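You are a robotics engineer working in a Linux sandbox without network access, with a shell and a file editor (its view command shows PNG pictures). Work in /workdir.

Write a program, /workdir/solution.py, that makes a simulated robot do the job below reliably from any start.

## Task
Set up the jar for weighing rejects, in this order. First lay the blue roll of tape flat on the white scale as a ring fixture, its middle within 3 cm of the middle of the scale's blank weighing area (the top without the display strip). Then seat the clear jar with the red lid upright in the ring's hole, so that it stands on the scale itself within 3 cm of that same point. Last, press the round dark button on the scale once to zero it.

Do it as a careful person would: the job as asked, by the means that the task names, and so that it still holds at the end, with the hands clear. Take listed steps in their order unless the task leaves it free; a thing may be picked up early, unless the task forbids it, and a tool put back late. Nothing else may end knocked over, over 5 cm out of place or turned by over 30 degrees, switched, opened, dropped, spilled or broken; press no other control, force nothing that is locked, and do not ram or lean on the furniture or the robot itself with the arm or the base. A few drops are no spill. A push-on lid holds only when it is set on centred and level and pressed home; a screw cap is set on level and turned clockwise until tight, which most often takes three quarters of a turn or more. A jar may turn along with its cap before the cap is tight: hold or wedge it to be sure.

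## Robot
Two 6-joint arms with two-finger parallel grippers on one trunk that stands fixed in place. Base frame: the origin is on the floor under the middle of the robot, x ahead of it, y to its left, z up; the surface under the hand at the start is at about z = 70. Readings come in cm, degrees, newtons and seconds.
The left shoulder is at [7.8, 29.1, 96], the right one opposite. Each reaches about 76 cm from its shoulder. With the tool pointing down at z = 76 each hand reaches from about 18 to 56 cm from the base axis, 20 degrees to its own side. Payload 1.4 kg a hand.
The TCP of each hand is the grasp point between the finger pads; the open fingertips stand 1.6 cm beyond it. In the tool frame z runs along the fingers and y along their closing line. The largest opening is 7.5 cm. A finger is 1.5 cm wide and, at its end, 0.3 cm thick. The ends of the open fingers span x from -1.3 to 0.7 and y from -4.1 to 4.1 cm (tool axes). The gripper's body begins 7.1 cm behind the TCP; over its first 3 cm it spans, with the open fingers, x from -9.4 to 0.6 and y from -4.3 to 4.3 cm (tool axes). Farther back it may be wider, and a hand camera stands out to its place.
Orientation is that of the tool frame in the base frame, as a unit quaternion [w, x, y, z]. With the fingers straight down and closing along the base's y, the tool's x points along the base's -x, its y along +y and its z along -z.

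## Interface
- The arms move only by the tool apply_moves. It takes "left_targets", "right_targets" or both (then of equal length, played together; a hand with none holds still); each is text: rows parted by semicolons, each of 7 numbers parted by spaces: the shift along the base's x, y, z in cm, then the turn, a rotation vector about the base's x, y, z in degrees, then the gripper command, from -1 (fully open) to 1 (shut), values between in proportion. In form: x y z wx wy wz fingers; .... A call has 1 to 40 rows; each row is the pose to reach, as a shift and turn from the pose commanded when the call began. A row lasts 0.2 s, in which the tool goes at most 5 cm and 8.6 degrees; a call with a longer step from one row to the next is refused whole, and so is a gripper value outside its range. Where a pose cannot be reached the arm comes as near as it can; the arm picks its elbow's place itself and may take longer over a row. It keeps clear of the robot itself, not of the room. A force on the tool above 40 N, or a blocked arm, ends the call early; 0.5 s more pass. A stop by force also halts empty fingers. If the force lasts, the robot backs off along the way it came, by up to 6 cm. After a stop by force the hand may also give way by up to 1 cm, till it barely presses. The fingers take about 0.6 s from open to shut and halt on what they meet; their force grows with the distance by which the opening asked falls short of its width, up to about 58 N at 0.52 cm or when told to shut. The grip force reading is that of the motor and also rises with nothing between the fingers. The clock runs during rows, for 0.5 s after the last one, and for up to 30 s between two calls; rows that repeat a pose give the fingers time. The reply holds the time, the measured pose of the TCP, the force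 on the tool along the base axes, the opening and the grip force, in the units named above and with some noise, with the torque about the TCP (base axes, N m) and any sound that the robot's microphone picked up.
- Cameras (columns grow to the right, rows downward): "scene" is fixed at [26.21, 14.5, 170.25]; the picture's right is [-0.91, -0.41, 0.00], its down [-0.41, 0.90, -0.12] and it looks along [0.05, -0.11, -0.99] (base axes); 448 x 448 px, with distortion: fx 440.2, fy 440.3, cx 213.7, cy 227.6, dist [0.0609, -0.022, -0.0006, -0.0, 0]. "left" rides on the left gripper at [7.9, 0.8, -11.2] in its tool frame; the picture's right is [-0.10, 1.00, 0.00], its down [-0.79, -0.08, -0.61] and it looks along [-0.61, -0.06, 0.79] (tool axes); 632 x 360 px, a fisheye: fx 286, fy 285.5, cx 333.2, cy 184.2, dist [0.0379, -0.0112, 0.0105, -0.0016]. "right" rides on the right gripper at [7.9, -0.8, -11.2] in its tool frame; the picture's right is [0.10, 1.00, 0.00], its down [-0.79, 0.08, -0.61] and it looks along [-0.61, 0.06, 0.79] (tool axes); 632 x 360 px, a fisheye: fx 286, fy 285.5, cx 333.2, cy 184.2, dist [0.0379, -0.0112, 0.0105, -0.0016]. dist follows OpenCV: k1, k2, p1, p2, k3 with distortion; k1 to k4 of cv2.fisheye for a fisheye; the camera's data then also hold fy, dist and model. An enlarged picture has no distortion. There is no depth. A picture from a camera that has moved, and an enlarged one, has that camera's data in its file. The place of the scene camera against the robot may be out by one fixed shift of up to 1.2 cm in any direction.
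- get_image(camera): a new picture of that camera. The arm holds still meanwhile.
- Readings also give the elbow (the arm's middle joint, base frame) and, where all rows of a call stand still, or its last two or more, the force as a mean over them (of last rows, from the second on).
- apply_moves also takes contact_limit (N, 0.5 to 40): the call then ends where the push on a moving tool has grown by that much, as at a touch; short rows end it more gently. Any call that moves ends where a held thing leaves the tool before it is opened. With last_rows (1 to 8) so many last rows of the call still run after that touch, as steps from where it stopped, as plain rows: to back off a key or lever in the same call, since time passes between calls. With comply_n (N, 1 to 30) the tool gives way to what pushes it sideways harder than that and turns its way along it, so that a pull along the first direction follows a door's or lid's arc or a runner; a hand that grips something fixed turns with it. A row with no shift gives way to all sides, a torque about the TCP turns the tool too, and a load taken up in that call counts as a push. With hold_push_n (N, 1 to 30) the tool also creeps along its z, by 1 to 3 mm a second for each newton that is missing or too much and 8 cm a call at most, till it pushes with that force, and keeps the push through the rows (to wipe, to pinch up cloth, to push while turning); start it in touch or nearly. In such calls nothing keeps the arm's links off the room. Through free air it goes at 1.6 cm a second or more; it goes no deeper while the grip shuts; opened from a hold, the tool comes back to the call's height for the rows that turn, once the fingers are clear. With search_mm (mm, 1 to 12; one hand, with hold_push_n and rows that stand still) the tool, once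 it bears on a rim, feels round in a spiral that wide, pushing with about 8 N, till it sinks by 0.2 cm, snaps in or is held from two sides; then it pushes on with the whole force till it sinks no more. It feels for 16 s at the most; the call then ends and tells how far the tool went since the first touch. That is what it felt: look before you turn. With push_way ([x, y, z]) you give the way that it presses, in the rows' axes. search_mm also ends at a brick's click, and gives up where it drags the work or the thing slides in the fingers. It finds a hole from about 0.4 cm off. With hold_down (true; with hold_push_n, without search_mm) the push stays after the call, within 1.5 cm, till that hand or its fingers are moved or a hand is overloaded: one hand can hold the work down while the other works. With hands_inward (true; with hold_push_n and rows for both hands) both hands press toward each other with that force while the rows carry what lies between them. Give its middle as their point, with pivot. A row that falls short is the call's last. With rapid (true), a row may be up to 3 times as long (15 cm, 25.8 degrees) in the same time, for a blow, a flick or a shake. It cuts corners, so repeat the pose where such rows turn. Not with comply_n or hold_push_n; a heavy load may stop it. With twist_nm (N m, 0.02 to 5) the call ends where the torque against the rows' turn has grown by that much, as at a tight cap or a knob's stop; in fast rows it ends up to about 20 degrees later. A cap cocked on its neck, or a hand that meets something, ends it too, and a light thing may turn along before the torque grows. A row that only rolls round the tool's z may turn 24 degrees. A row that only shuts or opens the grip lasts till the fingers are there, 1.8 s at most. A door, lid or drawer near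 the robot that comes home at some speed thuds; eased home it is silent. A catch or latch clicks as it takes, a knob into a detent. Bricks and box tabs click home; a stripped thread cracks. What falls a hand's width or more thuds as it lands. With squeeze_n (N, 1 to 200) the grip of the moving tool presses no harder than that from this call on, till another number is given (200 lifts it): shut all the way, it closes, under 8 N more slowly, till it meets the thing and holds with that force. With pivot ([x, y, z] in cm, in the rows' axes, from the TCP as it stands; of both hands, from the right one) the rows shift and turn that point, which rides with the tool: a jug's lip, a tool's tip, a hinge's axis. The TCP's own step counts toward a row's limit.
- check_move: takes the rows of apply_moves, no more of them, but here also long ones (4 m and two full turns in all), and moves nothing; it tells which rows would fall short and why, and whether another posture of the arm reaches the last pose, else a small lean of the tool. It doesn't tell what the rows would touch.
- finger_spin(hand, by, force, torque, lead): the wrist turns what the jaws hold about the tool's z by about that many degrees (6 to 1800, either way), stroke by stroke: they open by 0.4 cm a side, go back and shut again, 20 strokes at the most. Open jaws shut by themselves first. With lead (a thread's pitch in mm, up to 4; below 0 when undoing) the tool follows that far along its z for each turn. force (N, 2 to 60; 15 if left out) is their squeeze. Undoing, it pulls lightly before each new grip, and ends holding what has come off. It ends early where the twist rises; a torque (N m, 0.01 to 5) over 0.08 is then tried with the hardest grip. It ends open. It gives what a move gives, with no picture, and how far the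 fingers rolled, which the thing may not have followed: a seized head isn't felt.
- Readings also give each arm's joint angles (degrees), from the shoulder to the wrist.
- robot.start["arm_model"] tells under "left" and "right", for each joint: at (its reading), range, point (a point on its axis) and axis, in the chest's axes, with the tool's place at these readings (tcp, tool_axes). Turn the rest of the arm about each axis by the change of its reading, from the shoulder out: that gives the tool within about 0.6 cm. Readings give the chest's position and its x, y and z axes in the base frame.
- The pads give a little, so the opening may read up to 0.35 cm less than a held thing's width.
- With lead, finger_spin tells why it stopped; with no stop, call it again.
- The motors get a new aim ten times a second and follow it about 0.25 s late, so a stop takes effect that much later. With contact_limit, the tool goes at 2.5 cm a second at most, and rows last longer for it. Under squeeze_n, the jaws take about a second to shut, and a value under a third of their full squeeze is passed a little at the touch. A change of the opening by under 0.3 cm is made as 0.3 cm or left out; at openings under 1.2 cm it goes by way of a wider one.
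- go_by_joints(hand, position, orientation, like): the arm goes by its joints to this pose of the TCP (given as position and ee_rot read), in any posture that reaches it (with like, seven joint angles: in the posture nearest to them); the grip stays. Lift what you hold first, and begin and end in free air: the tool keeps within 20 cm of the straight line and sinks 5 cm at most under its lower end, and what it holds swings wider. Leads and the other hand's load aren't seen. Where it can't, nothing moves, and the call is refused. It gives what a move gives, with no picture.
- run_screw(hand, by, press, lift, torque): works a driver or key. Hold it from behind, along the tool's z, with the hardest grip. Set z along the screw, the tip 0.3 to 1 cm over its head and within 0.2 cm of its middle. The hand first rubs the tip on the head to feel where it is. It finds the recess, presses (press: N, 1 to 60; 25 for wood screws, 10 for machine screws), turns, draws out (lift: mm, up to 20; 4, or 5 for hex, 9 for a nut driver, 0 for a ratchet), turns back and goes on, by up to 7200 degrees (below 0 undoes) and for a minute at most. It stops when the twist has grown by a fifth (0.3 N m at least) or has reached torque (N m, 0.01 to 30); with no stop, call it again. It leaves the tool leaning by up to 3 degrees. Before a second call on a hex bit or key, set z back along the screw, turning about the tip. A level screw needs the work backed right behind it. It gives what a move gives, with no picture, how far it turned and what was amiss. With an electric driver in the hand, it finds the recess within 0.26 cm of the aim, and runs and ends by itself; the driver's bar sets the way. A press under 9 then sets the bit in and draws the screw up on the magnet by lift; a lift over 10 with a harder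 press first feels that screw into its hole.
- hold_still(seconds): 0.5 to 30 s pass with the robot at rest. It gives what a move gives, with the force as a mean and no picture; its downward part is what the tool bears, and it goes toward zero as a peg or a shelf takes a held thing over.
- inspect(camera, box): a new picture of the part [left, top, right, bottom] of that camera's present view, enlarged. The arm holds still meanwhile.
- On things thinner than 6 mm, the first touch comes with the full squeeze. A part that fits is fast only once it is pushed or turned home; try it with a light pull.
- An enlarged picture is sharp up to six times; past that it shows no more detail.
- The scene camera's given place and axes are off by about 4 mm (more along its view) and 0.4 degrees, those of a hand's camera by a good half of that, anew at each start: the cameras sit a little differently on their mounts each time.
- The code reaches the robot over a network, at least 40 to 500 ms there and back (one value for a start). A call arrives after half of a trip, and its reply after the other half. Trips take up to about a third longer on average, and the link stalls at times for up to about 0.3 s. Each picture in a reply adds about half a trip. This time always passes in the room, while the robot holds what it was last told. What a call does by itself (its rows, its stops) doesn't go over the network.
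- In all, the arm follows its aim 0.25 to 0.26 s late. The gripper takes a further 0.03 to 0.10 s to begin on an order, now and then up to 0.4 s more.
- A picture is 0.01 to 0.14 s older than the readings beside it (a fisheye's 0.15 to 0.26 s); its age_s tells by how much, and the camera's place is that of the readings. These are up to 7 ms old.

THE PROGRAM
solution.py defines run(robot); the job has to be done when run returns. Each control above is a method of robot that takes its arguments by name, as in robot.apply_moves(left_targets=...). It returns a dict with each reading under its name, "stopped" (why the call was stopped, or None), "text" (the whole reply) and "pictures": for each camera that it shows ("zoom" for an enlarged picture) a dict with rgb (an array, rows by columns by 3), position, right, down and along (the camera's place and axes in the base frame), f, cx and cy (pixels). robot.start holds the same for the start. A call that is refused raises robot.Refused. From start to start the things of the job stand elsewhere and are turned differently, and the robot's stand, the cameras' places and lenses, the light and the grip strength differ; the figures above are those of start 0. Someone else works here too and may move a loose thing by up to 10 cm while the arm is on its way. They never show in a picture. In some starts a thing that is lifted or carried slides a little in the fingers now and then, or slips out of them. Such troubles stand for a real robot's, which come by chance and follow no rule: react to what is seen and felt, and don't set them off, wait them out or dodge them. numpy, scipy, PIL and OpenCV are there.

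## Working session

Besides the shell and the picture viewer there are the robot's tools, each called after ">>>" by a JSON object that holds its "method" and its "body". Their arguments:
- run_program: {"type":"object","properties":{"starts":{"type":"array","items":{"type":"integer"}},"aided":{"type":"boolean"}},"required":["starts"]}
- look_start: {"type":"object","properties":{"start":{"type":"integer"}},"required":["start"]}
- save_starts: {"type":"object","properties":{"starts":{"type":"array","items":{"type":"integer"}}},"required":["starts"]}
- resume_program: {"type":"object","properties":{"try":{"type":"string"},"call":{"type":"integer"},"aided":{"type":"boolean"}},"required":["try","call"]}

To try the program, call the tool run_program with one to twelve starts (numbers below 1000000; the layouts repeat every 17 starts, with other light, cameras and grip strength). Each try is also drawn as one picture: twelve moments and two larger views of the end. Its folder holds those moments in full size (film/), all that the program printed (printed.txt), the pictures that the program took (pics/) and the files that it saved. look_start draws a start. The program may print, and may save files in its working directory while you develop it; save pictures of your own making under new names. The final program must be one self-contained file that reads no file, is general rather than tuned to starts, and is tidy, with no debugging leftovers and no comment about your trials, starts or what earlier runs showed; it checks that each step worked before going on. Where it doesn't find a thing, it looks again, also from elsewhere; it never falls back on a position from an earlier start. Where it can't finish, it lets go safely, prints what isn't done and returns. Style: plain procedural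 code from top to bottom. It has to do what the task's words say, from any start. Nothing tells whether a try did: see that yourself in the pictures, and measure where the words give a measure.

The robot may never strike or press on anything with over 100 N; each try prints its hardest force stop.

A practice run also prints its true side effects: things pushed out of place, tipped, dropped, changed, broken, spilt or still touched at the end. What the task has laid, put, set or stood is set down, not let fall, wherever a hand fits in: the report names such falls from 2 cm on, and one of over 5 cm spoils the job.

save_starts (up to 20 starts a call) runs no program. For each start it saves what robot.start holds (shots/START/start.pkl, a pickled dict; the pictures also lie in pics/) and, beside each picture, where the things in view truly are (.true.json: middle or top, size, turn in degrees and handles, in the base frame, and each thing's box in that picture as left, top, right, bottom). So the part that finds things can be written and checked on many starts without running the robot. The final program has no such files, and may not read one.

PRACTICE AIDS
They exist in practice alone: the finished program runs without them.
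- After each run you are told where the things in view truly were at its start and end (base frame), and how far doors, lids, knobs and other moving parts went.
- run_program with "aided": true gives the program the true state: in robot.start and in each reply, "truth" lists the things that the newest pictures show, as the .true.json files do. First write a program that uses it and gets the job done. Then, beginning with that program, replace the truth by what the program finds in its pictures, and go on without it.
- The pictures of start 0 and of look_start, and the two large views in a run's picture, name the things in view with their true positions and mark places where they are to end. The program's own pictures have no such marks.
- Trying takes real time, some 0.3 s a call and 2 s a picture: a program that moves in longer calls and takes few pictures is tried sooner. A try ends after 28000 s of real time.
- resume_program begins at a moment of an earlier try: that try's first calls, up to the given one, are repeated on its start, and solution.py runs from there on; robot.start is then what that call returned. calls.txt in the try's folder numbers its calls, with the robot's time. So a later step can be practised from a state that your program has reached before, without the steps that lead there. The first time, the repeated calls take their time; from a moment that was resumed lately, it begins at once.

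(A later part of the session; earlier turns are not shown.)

>>> {"method": "run_program", "body": {"starts": [1,2,3,4,5,6], "aided": true}}

```text
start 1: the program ran to its end; ended at 110 s after 88 calls; force stops 0; side effects: none; picture: runs/007_start1/film.png
truly, at the start (base frame, cm): masking tape middle [42.9, -37.7, 71.2], turned -173.0 degrees; kitchen scale pan top [41.8, -3.0, 71.8], turned -90.0 degrees; reject jar middle [33.0, 11.0, 74.4], turned -62.0 degrees; kitchen scale tare button middle [31.4, -8.5, 71.9], slid to -0.0 (shut 0.0, open 0.2); jar lid middle [33.0, 11.0, 78.4], turned -62.0 degrees; kitchen scale middle [40.0, -3.0, 70.9], turned -90.0 degrees; rubber stamp middle [58.0, 17.0, 73.4], turned -95.0 degrees; green parts tray middle [61.5, -36.0, 71.7], turned 84.0 degrees; desk lamp middle [62.5, 26.6, 92.8], turned 20.0 degrees
truly, at the end (base frame, cm): masking tape middle [42.0, -3.0, 73.0], turned -122.0 degrees; kitchen scale pan top [41.8, -3.0, 71.8], turned -90.0 degrees; reject jar middle [41.8, -2.9, 76.2], turned -126.0 degrees; kitchen scale tare button middle [31.4, -8.5, 71.9], slid to -0.0 (shut 0.0, open 0.2); desk lamp middle [62.5, 26.6, 92.8], turned 20.0 degrees; jar lid middle [41.8, -2.9, 80.2], turned -126.0 degrees; rubber stamp middle [58.0, 17.0, 73.4], turned -95.0 degrees; kitchen scale middle [40.0, -3.0, 70.9], turned -90.0 degrees; green parts tray middle [61.5, -36.0, 71.7], turned 84.0 degrees; desk lamp switch middle [64.4, 34.9, 72.2], slid to -0.0 (shut 0.0, open 0.2); white parts tray middle [60.5, -55.0, 71.5], turned 93.0 degrees
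truly, parts that move: kitchen scale tare button slides from 0 (shut) to 2 (open) mm: -0 at the start, -0 to 2 on the way, -0 at the end; desk lamp switch slides from 0 (shut) to 2 (open) mm: -0 at the start, -0 to -0 on the way, -0 at the end; cord lock button slides from 0 (shut) to 3 (open) mm: -0 at the start, -0 to -0 on the way, -0 at the end

start 2: the program ran to its end; ended at 96 s after 87 calls; force stops 0; side effects: none; picture: runs/007_start2/film.png
truly, at the start (base frame, cm): masking tape middle [33.0, -21.9, 71.2], turned 0.0 degrees; kitchen scale pan top [41.8, 2.0, 71.8], turned -90.0 degrees; reject jar middle [32.8, 30.2, 74.4], turned -146.0 degrees; kitchen scale tare button middle [31.4, -3.5, 71.9], slid to -0.0 (shut 0.0, open 0.2); jar lid middle [32.8, 30.2, 78.4], turned -146.0 degrees; kitchen scale middle [40.0, 2.0, 70.9], turned -90.0 degrees; rubber stamp middle [58.0, 22.0, 73.4], turned -95.0 degrees; desk lamp middle [62.5, 31.6, 92.8], turned 20.0 degrees; green parts tray middle [61.5, -31.0, 71.7], turned 84.0 degrees; cord lock button middle [70.1, -16.2, 70.8], slid to -0.0 (shut 0.0, open 0.3); finished cord lock middle [70.7, -16.0, 70.8], turned 109.0 degrees; finished cord lock middle [70.8, -19.9, 70.8], turned -167.0 degrees; finished cord lock middle [70.9, -12.2, 70.8], turned -132.0 degrees; cord lock button middle [71.0, -20.5, 70.8], slid to -0.0 (shut 0.0, open 0.3); desk lamp switch middle [64.4, 39.9, 72.2], slid to -0.0 (shut 0.0, open 0.2); cord lock button middle [71.3, -12.7, 70.8], slid to -0.0 (shut 0.0, open 0.3)
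truly, at the end (base frame, cm): masking tape middle [42.1, 2.2, 73.0], turned 25.0 degrees; kitchen scale pan top [41.8, 2.0, 71.8], turned -90.0 degrees; reject jar middle [42.0, 2.1, 76.2], turned 179.0 degrees; kitchen scale tare button middle [31.4, -3.5, 71.9], slid to -0.0 (shut 0.0, open 0.2); desk lamp middle [62.5, 31.6, 92.8], turned 20.0 degrees; jar lid middle [42.0, 2.1, 80.2], turned 179.0 degrees; rubber stamp middle [58.0, 22.0, 73.4], turned -95.0 degrees; green parts tray middle [61.5, -31.0, 71.7], turned 84.0 degrees; kitchen scale middle [40.0, 2.0, 70.9], turned -90.0 degrees; desk lamp switch middle [64.4, 39.9, 72.2], slid to -0.0 (shut 0.0, open 0.2); white parts tray middle [60.5, -50.0, 71.5], turned 93.0 degrees
truly, parts that move: kitchen scale tare button slides from 0 (shut) to 2 (open) mm: -0 at the start, -0 to 2 on the way, -0 at the end; cord lock button slides from 0 (shut) to 3 (open) mm: -0 at the start, -0 to -0 on the way, -0 at the end; desk lamp switch slides from 0 (shut) to 2 (open) mm: -0 at the start, -0 to -0 on the way, -0 at the end

start 3: the program ran to its end; ended at 91 s after 90 calls; force stops 0; side effects: none; picture: runs/007_start3/film.png
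truly, at the start (base frame, cm): masking tape middle [47.1, -19.7, 71.2], turned -45.0 degrees; kitchen scale pan top [46.8, 7.0, 71.8], turned -90.0 degrees; reject jar middle [44.1, 29.4, 74.4], turned 178.0 degrees; kitchen scale tare button middle [36.4, 1.5, 71.9], slid to -0.0 (shut 0.0, open 0.2); jar lid middle [44.1, 29.4, 78.4], turned 178.0 degrees; kitchen scale middle [45.0, 7.0, 70.9], turned -90.0 degrees; white parts tray middle [65.5, -45.0, 71.5], turned 93.0 degrees; rubber stamp middle [63.0, 27.0, 73.4], turned -95.0 degrees; desk lamp middle [67.5, 36.6, 92.8], turned 20.0 degrees
truly, at the end (base frame, cm): masking tape middle [46.9, 7.3, 73.0], turned -1.0 degrees; kitchen scale pan top [46.8, 7.0, 71.8], turned -90.0 degrees; reject jar middle [46.8, 7.5, 76.2], turned -136.0 degrees; kitchen scale tare button middle [36.4, 1.5, 71.9], slid to -0.0 (shut 0.0, open 0.2); jar lid middle [46.8, 7.5, 80.2], turned -136.0 degrees; kitchen scale middle [45.0, 7.0, 70.9], turned -90.0 degrees; desk lamp middle [67.5, 36.6, 92.8], turned 20.0 degrees; rubber stamp middle [63.0, 27.0, 73.4], turned -95.0 degrees; green parts tray middle [66.5, -26.0, 71.7], turned 84.0 degrees; white parts tray middle [65.5, -45.0, 71.5], turned 93.0 degrees
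truly, parts that move: kitchen scale tare button slides from 0 (shut) to 2 (open) mm: -0 at the start, -0 to 2 on the way, -0 at the end; cord lock button slides from 0 (shut) to 3 (open) mm: -0 at the start, -0 to -0 on the way, -0 at the end; desk lamp switch slides from 0 (shut) to 2 (open) mm: -0 at the start, -0 to -0 on the way, -0 at the end

start 4: the program ran to its end; ended at 124 s after 103 calls; force stops 0; side effects: none; picture: runs/007_start4/film.png
truly, at the start (base frame, cm): masking tape middle [35.0, -25.9, 71.2], turned 148.0 degrees; kitchen scale pan top [46.8, 2.0, 71.8], turned -90.0 degrees; reject jar middle [33.3, 26.7, 74.4], turned -70.0 degrees; kitchen scale tare button middle [36.4, -3.5, 71.9], slid to -0.0 (shut 0.0, open 0.2); jar lid middle [33.3, 26.7, 78.4], turned -70.0 degrees; kitchen scale middle [45.0, 2.0, 70.9], turned -90.0 degrees; rubber stamp middle [63.0, 22.0, 73.4], turned -95.0 degrees; desk lamp middle [67.5, 31.6, 92.8], turned 20.0 degrees
truly, at the end (base frame, cm): masking tape middle [47.0, 1.9, 73.0], turned 117.0 degrees; kitchen scale pan top [46.8, 2.0, 71.8], turned -90.0 degrees; reject jar middle [46.9, 1.6, 76.2], turned 70.0 degrees; kitchen scale tare button middle [36.4, -3.5, 71.9], slid to -0.0 (shut 0.0, open 0.2); jar lid middle [46.9, 1.6, 80.2], turned 70.0 degrees; desk lamp middle [67.5, 31.6, 92.8], turned 20.0 degrees; rubber stamp middle [63.0, 22.0, 73.4], turned -95.0 degrees; kitchen scale middle [45.0, 2.0, 70.9], turned -90.0 degrees; green parts tray middle [66.5, -31.0, 71.7], turned 84.0 degrees
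truly, parts that move: kitchen scale tare button slides from 0 (shut) to 2 (open) mm: -0 at the start, -0 to 2 on the way, -0 at the end; desk lamp switch slides from 0 (shut) to 2 (open) mm: -0 at the start, -0 to -0 on the way, -0 at the end; cord lock button slides from 0 (shut) to 3 (open) mm: -0 at the start, -0 to -0 on the way, -0 at the end

start 5: the program ran to its end; ended at 91 s after 89 calls; force stops 0; side effects: none; picture: runs/007_start5/film.png
truly, at the start (base frame, cm): masking tape middle [34.3, -31.6, 71.2], turned 151.0 degrees; kitchen scale pan top [46.8, 2.0, 71.8], turned -90.0 degrees; reject jar middle [30.7, 25.3, 74.4], turned 100.0 degrees; kitchen scale tare button middle [36.4, -3.5, 71.9], slid to -0.0 (shut 0.0, open 0.2); jar lid middle [30.7, 25.3, 78.4], turned 100.0 degrees; kitchen scale middle [45.0, 2.0, 70.9], turned -90.0 degrees; rubber stamp middle [63.0, 22.0, 73.4], turned -95.0 degrees; desk lamp middle [67.5, 31.6, 92.8], turned 20.0 degrees
truly, at the end (base frame, cm): masking tape middle [48.6, 2.1, 73.0], turned 145.0 degrees; kitchen scale pan top [46.8, 2.0, 71.8], turned -90.0 degrees; reject jar middle [48.4, 2.0, 76.2], turned 150.0 degrees; kitchen scale tare button middle [36.4, -3.5, 71.9], slid to -0.0 (shut 0.0, open 0.2); jar lid middle [48.4, 2.0, 80.2], turned 150.0 degrees; desk lamp middle [67.5, 31.6, 92.8], turned 20.0 degrees; rubber stamp middle [63.0, 22.0, 73.4], turned -95.0 degrees; kitchen scale middle [45.0, 2.0, 70.9], turned -90.0 degrees; green parts tray middle [66.5, -31.0, 71.7], turned 84.0 degrees
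truly, parts that move: kitchen scale tare button slides from 0 (shut) to 2 (open) mm: -0 at the start, -0 to 2 on the way, -0 at the end; cord lock button slides from 0 (shut) to 3 (open) mm: -0 at the start, -0 to -0 on the way, -0 at the end; desk lamp switch slides from 0 (shut) to 2 (open) mm: -0 at the start, -0 to -0 on the way, -0 at the end

start 6: the program ran to its end; ended at 94 s after 85 calls; force stops 0; side effects: none; picture: runs/007_start6/film.png
truly, at the start (base frame, cm): masking tape middle [36.8, -25.7, 71.2], turned -102.0 degrees; kitchen scale pan top [41.8, 2.0, 71.8], turned -90.0 degrees; reject jar middle [34.8, 17.0, 74.4], turned 143.0 degrees; kitchen scale tare button middle [31.4, -3.5, 71.9], slid to -0.0 (shut 0.0, open 0.2); jar lid middle [34.8, 17.0, 78.4], turned 143.0 degrees; kitchen scale middle [40.0, 2.0, 70.9], turned -90.0 degrees; rubber stamp middle [58.0, 22.0, 73.4], turned -95.0 degrees; desk lamp middle [62.5, 31.6, 92.8], turned 20.0 degrees; green parts tray middle [61.5, -31.0, 71.7], turned 84.0 degrees
truly, at the end (base frame, cm): masking tape middle [42.1, 2.2, 73.0], turned -98.0 degrees; kitchen scale pan top [41.8, 2.0, 71.8], turned -90.0 degrees; reject jar middle [42.1, 2.2, 76.2], turned 129.0 degrees; kitchen scale tare button middle [31.4, -3.5, 71.9], slid to -0.0 (shut 0.0, open 0.2); desk lamp middle [62.5, 31.6, 92.8], turned 20.0 degrees; jar lid middle [42.1, 2.2, 80.2], turned 129.0 degrees; rubber stamp middle [58.0, 22.0, 73.4], turned -95.0 degrees; green parts tray middle [61.5, -31.0, 71.7], turned 84.0 degrees; kitchen scale middle [40.0, 2.0, 70.9], turned -90.0 degrees; white parts tray middle [60.5, -50.0, 71.5], turned 93.0 degrees
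truly, parts that move: kitchen scale tare button slides from 0 (shut) to 2 (open) mm: -0 at the start, -0 to 2 on the way, -0 at the end; desk lamp switch slides from 0 (shut) to 2 (open) mm: -0 at the start, -0 to -0 on the way, -0 at the end; cord lock button slides from 0 (shut) to 3 (open) mm: -0 at the start, -0 to -0 on the way, -0 at the end
```

```bash
cd /workdir && ls -la . dev runs && wc -l dev/*.py && cat dev/vis.py
```

```text
.:
total 60
drwxr-xr-x  7 agent agent  4096 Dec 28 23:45 .
drwxr-xr-x 22 root  root   4096 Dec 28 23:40 ..
drwxr-xr-x  2 agent agent  4096 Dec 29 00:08 dev
drwxr-xr-x  2 agent agent  4096 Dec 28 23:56 pics
drwxr-xr-x 11 agent agent  4096 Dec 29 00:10 runs
drwxr-xr-x 59 agent agent  4096 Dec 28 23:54 shots
-rw-r--r--  1 agent agent 32380 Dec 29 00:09 solution.py
drwxr-xr-x  3 agent agent  4096 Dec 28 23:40 start0

dev:
total 100
drwxr-xr-x 2 agent agent  4096 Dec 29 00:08 .
drwxr-xr-x 7 agent agent  4096 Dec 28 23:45 ..
-rw-r--r-- 1 agent agent 19048 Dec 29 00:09 act.py
-rw-r--r-- 1 agent agent  1940 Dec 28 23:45 base.py
-rw-r--r-- 1 agent agent  1791 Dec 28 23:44 e1.py
-rw-r--r-- 1 agent agent   711 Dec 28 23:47 mont.py
-rw-r--r-- 1 agent agent   589 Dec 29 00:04 show.py
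-rw-r--r-- 1 agent agent   893 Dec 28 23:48 t_arm.py
-rw-r--r-- 1 agent agent  1131 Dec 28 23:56 t_bias.py
-rw-r--r-- 1 agent agent   653 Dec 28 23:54 t_col.py
-rw-r--r-- 1 agent agent  1218 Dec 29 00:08 t_fric.py
-rw-r--r-- 1 agent agent  1793 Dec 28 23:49 t_geo.py
-rw-r--r-- 1 agent agent  1470 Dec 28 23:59 t_reach.py
-rw-r--r-- 1 agent agent   904 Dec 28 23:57 t_seq.py
-rw-r--r-- 1 agent agent   786 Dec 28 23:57 t_tip.py
-rw-r--r-- 1 agent agent  1565 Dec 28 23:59 t_tip2.py
-rw-r--r-- 1 agent agent  1867 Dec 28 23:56 t_vis.py
-rw-r--r-- 1 agent agent 11703 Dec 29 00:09 vis.py
-rw-r--r-- 1 agent agent  1629 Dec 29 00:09 wrap.py

runs:
total 44
drwxr-xr-x 11 agent agent 4096 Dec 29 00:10 .
drwxr-xr-x  7 agent agent 4096 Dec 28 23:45 ..
drwxr-xr-x  4 agent agent 4096 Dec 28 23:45 002_start0
drwxr-xr-x  4 agent agent 4096 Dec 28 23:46 003_start0
drwxr-xr-x  4 agent agent 4096 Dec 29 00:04 006_start0
drwxr-xr-x  4 agent agent 4096 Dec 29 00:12 007_start1
drwxr-xr-x  4 agent agent 4096 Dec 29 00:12 007_start2
drwxr-xr-x  4 agent agent 4096 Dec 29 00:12 007_start3
drwxr-xr-x  4 agent agent 4096 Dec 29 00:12 007_start4
drwxr-xr-x  4 agent agent 4096 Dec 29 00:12 007_start5
drwxr-xr-x  4 agent agent 4096 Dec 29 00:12 007_start6
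  419 dev/act.py
   42 dev/base.py
   36 dev/e1.py
   14 dev/mont.py
   15 dev/show.py
   19 dev/t_arm.py
   24 dev/t_bias.py
   16 dev/t_col.py
   26 dev/t_fric.py
   29 dev/t_geo.py
   29 dev/t_reach.py
   15 dev/t_seq.py
   14 dev/t_tip.py
   29 dev/t_tip2.py
   30 dev/t_vis.py
  241 dev/vis.py
   30 dev/wrap.py
 1028 total
import cv2
import numpy as np
from scipy.optimize import least_squares
from scipy.spatial.transform import Rotation

# Sizes of the things, in cm.
TABLE_Z = 70.0
RING_R, CORE_R, HOLE_R, RING_H = 5.6, 4.1, 3.8, 2.5
JAR_R, JAR_H, LID_R, LID_H = 3.2, 9.1, 2.73, 1.5
SCALE_HALF, SCALE_CORNER, SCALE_H, PLATE_H = np.array([11.0, 8.5]), 2.4, 1.8, 0.4
# Places on the scale's top, from its middle; x points away from the display.
PAN, BUTTON, DISPLAY = np.array([1.8, 0.0]), np.array([-8.6, -5.5]), np.array([-8.6, 0.0])
DISPLAY_HALF, BUTTON_R, BUTTON_H = np.array([1.2, 3.0]), 0.85, 0.3
WORK_AREA = np.array([[12.0, -62.0], [64.0, 62.0]])


def turn(rotvec):
    return Rotation.from_rotvec(rotvec, degrees=True).as_matrix()


def on_scale(scale, spot):
    """Base-frame x, y of spots given in the scale's own axes."""
    return scale[:2] + spot @ turn([0, 0, scale[3]])[:2, :2].T


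def project(view, points):
    """Pixels at which a view shows base-frame points."""
    p = (np.atleast_2d(points) - view["position"]) @ view["axes"]
    k = view.get("dist")
    if view.get("model") == "fisheye":
        r = np.hypot(p[:, 0], p[:, 1]) + 1e-9
        a = np.arctan2(r, p[:, 2])
        xy = p[:, :2] * (a * np.polyval([*k[::-1], 1.0], a * a) / r)[:, None]
    else:
        xy = p[:, :2] / np.maximum(p[:, 2:], 1e-3)
        if k is not None:
            x, y = np.clip(xy, -1.2, 1.2).T
            r2 = x * x + y * y
            gain = np.polyval([k[4], k[1], k[0], 1.0], r2)
            xy = np.c_[x * gain + 2 * k[2] * x * y + k[3] * (r2 + 2 * x * x),
                       y * gain + 2 * k[3] * x * y + k[2] * (r2 + 2 * y * y)]
    return xy * [view["f"], view.get("fy", view["f"])] + [view["cx"], view["cy"]]


def sample(image, pixels, outside=0.0):
    """An image's values at a two-dimensional array of pixels."""
    return cv2.remap(image, pixels.astype(np.float32), None, cv2.INTER_LINEAR, borderValue=(outside,) * 4)


def make_view(picture):
    """A picture with its camera's axes and its colour classes."""
    view = dict(picture)
    view["position"] = np.array(picture["position"], float)
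    axes = np.array([picture["right"], picture["down"], picture["along"]], float).T
    view["axes"] = Rotation.from_matrix(axes).as_matrix()
    r, g, b = cv2.split(cv2.GaussianBlur(picture["rgb"].astype(np.float32), (0, 0), 0.7))
    high, low = np.maximum(np.maximum(r, g), b), np.minimum(np.minimum(r, g), b)
    level = np.percentile(high, 85)
    blue = (b - r > 0.16 * (b + r) + 6) & (b > g + 4)
    red = (np.minimum(r - 2 * g + b, r - b) > 0.3 * r + 6) & (r > 0.25 * level)
    white = (low > 0.6 * high) & (high > 0.5 * level) & ~blue
    dark = (high < 0.42 * level) & (low > 0.4 * high) & ~blue & ~red
    for name, mask in (("blue", blue), ("red", red), ("white", white), ("dark", dark)):
        view[name] = mask.astype(np.float32)
    view["shade"] = {"blue": (b - r) / level, "red": (r - 2 * g + b) / level, "white": b / level, "grey": r / level}
    return view


def tilted(view, tilt, pivot):
    """The view with its camera turned about the pivot by a small tilt (degrees about x and y)."""
    rot = turn([tilt[0], tilt[1], 0.0])
    return {**view, "position": pivot + rot @ (view["position"] - pivot), "axes": rot @ view["axes"]}


def plan(view, image, z, step, outside=0.0):
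    """An image of the view as seen from straight above, at height z; also the x, y of its cells."""
    grid = np.stack(np.meshgrid(*(np.arange(a - 8, b + 8, step) for a, b in WORK_AREA.T), indexing="ij"), -1)
    points = np.c_[grid.reshape(-1, 2), np.full(grid.size // 2, z)]
    return sample(image, project(view, points).reshape(grid.shape), outside), grid


def match(image, inner, rims):
    """At each cell, the image's mean under the inner template less its means under the rims."""
    kernel = inner / inner.sum() - sum(weight * rim / rim.sum() for weight, rim in rims)
    return cv2.filter2D(image, -1, kernel.astype(np.float32), borderType=cv2.BORDER_CONSTANT)


def best_cell(score, grid, area):
    inside = np.all((grid >= area[0]) & (grid <= area[1]), axis=-1)
    cell = np.unravel_index(np.argmax(np.where(inside, score, -9)), score.shape)
    return score[cell], grid[cell]


def template_grid(reach, step):
    line = np.arange(-round(reach / step), round(reach / step) + 1) * step
    return np.stack(np.meshgrid(line, line, indexing="ij"), -1)


def spot_round(view, name, foot):
    """Rough place of the ring or the jar, standing at the given height; None if it does not show."""
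    step = 0.3
    r = np.linalg.norm(template_grid(8.5, step), axis=-1)
    if name == "ring":
        image, grid = plan(view, view["blue"], foot + RING_H - 0.3, step)
        score = match(image, (r > CORE_R) & (r < RING_R), [(1, r < HOLE_R - 0.8), (1, (r > 7) & (r < 8.5))])
    else:
        image, grid = plan(view, view["red"], foot + JAR_H - LID_H / 2, step)
        score = match(image, r < LID_R, [(2, (r > 4) & (r < 5.5))])
    score, xy = best_cell(score, grid, WORK_AREA)
    return np.array([*xy, foot, 0.0]) if score > 0.3 else None


def spot_scale(view, known=None):
    """Rough place and turn of the scale, close to its known place if there is one; None if it does not show."""
    step = 0.5
    covered = np.maximum(view["blue"], view["red"])
    image, grid = plan(view, view["white"] + 0.5 * covered + 0.3 * view["dark"], TABLE_Z + SCALE_H, step, 0.3)
    area, yaws, best = WORK_AREA, np.arange(-90, 90, 6), (0.4, None)
    if known is not None:
        area, yaws, best = known[:2] + [[-7], [7]], known[3] + np.arange(-9, 10, 3), (0.2, None)
    for yaw in yaws:
        gap = np.max(np.abs(template_grid(17, step) @ turn([0, 0, yaw])[:2, :2]) - SCALE_HALF, axis=-1)
        score, xy = best_cell(match(image, gap < 0, [(1, (gap > 0) & (gap < 2.5))]), grid, area)
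        if score > best[0]:
            best = (score, np.array([*xy, TABLE_Z, yaw]))
    return best[1]


def circle(count):
    a = np.linspace(0, 2 * np.pi, count, endpoint=False)
    return np.c_[np.cos(a), np.sin(a)]


def box_outline(half, corner, spacing):
    """Points along a rounded rectangle and their outward directions."""
    points, outward = [], []
    for axis in (0, 1):
        along = np.arange(corner - half[1 - axis] + spacing / 2, half[1 - axis] - corner, spacing)
        for sign in (-1, 1):
            normal = np.eye(2)[axis] * sign
            points.append(normal * half + np.outer(along, np.eye(2)[1 - axis]))
            outward.append(np.tile(normal, (len(along), 1)))
    if corner:
        ways = circle(24)[np.arange(24) % 6 > 0]
        points.append(np.sign(ways) * (half - corner) + corner * ways)
        outward.append(ways)
    return np.vstack(points), np.vstack(outward)


def outlines(name, place, eye):
    """A thing's visible edges in its own axes: (points, directions out of the colour, colour) for each."""
    eye = (eye - place[:3]) @ turn([0, 0, place[3]])

    def silhouette(points, outward, top, depth):
        facing = np.sum((eye[:2] - points) * outward, axis=1) > 0
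        return np.c_[points, top - depth * facing], outward

    if name == "ring":
        ways = circle(72)
        return [(*silhouette(RING_R * ways, ways, RING_H, RING_H), "blue"),
                (*silhouette(CORE_R * ways, -ways, RING_H, 0), "blue")]
    if name == "jar":
        ways = circle(60)
        return [(*silhouette(LID_R * ways, ways, JAR_H, LID_H), "red")]
    frame, ways = box_outline(DISPLAY_HALF, 0, 0.6)
    return [(*silhouette(*box_outline(SCALE_HALF, SCALE_CORNER, 0.6), SCALE_H, PLATE_H), "white"),
            (*silhouette(DISPLAY + frame, -ways, SCALE_H, 0), "grey"),
            (*silhouette(BUTTON + BUTTON_R * circle(16), -circle(16), SCALE_H + BUTTON_H, BUTTON_H), "grey")]


def placed(points, place):
    return place[:3] + points @ turn([0, 0, place[3]]).T


def find_edges(view, place, points, outward, colour, reach):
    """For each outline point the nearby picture edge: (pixel, normal, whether one was found)."""
    pixels = project(view, placed(points, place))
    tangent = project(view, placed(points + 0.05 * np.c_[-outward[:, 1], outward[:, 0], 0 * outward[:, 0]], place)) - pixels
    across = project(view, placed(points + 0.05 * np.c_[outward, 0 * outward[:, 0]], place)) - pixels
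    normal = np.c_[tangent[:, 1], -tangent[:, 0]] / (np.linalg.norm(tangent, axis=1, keepdims=True) + 1e-9)
    normal *= np.sign(np.sum(normal * across, axis=1, keepdims=True))
    span = max(2.5, reach * np.median(np.linalg.norm(tangent, axis=1)) / 0.05)
    offsets = np.arange(-span - 2.5, span + 2.51, 0.5)
    lines = pixels[:, None] + offsets[None, :, None] * normal[:, None]
    shade = sample(view["shade"][colour], lines)
    own = sample(view["white" if colour == "grey" else colour], lines, np.nan)
    dark = sample(view["dark"], lines, np.nan)
    fall = shade[:, 4:-6] - shade[:, 6:-4] + shade[:, 3:-7] - shade[:, 7:-3]
    valid = np.fmax(own[:, :-10], own[:, 2:-8]) > 0.5
    if colour != "grey":
        valid &= (np.fmin(own[:, 10:], own[:, 8:-2]) < 0.5) & (dark[:, 10:] < 0.5)
    valid &= np.isfinite(own[:, :-10] + own[:, 10:])
    peak = np.zeros_like(valid)
    peak[:, 1:-1] = (fall[:, 1:-1] >= fall[:, :-2]) & (fall[:, 1:-1] > fall[:, 2:])
    score = np.where(valid & peak, fall * (1 - 0.4 * np.abs(offsets[5:-5]) / span), 0)
    k = np.clip(np.argmax(score, axis=1), 1, fall.shape[1] - 2)
    rows = np.arange(len(k))
    before, here, after = (fall[rows, k + d] for d in (-1, 0, 1))
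    shift = offsets[k + 5] + 0.25 * (after - before) / np.maximum(2 * here - before - after, 1e-6)
    return pixels + shift[:, None] * normal, normal, score[rows, k] > 0.04


def damped(errors, softness):
    """Errors with the large ones made small, so that stray edges count for little."""
    return np.sign(errors) * softness * np.sqrt(np.log1p((errors / softness) ** 2))


def refine(view, things, pivot, slack):
    """Fit the things' places, their common height and the camera's tilt to the picture's edges.

    slack is how far the tilt (degrees) and the height (cm) may be off. Gives the places, the tilt,
    and for each thing the share of its outline that lies on an edge.
    """
    def unpack(x):
        moved = {name: place + [*x[3 + 3 * i:5 + 3 * i], x[2], x[5 + 3 * i] * (name == "scale")]
                 for i, (name, place) in enumerate(things.items())}
        return tilted(view, x[:2], pivot), moved

    def misses(x, edges):
        seen, moved = unpack(x)
        return [np.sum((project(seen, placed(points, moved[name])) - pixels) * normal, axis=1)
                for name, points, pixels, normal, _ in edges]

    x = np.zeros(3 + 3 * len(things))
    prior = np.r_[1 / slack[0], 1 / slack[0], 1 / slack[1], np.full(len(x) - 3, 0.02)]
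    for reach, softness in ((1.5, 3.0), (1.0, 2.0), (0.6, 1.0), (0.3, 0.6), (0.2, 0.5)):
        seen, moved = unpack(x)
        edges = []
        for name, place in moved.items():
            for points, outward, colour in outlines(name, place, seen["position"]):
                if colour != "grey" or reach < 1:
                    pixels, normal, found = find_edges(seen, place, points, outward, colour, reach)
                    edges.append((name, points[found], pixels[found], normal[found], len(found)))
        x = least_squares(lambda x: np.r_[damped(np.concatenate(misses(x, edges)), softness), prior * x], x, max_nfev=12).x
    share = {}
    errors = misses(x, edges)
    for name in things:
        mine = [i for i, edge in enumerate(edges) if edge[0] == name]
        share[name] = sum(np.sum(np.abs(errors[i]) < 1.0) for i in mine) / sum(edges[i][4] for i in mine)
    global DBG; DBG = (edges, errors)
    return unpack(x)[1], x[:2], share
```

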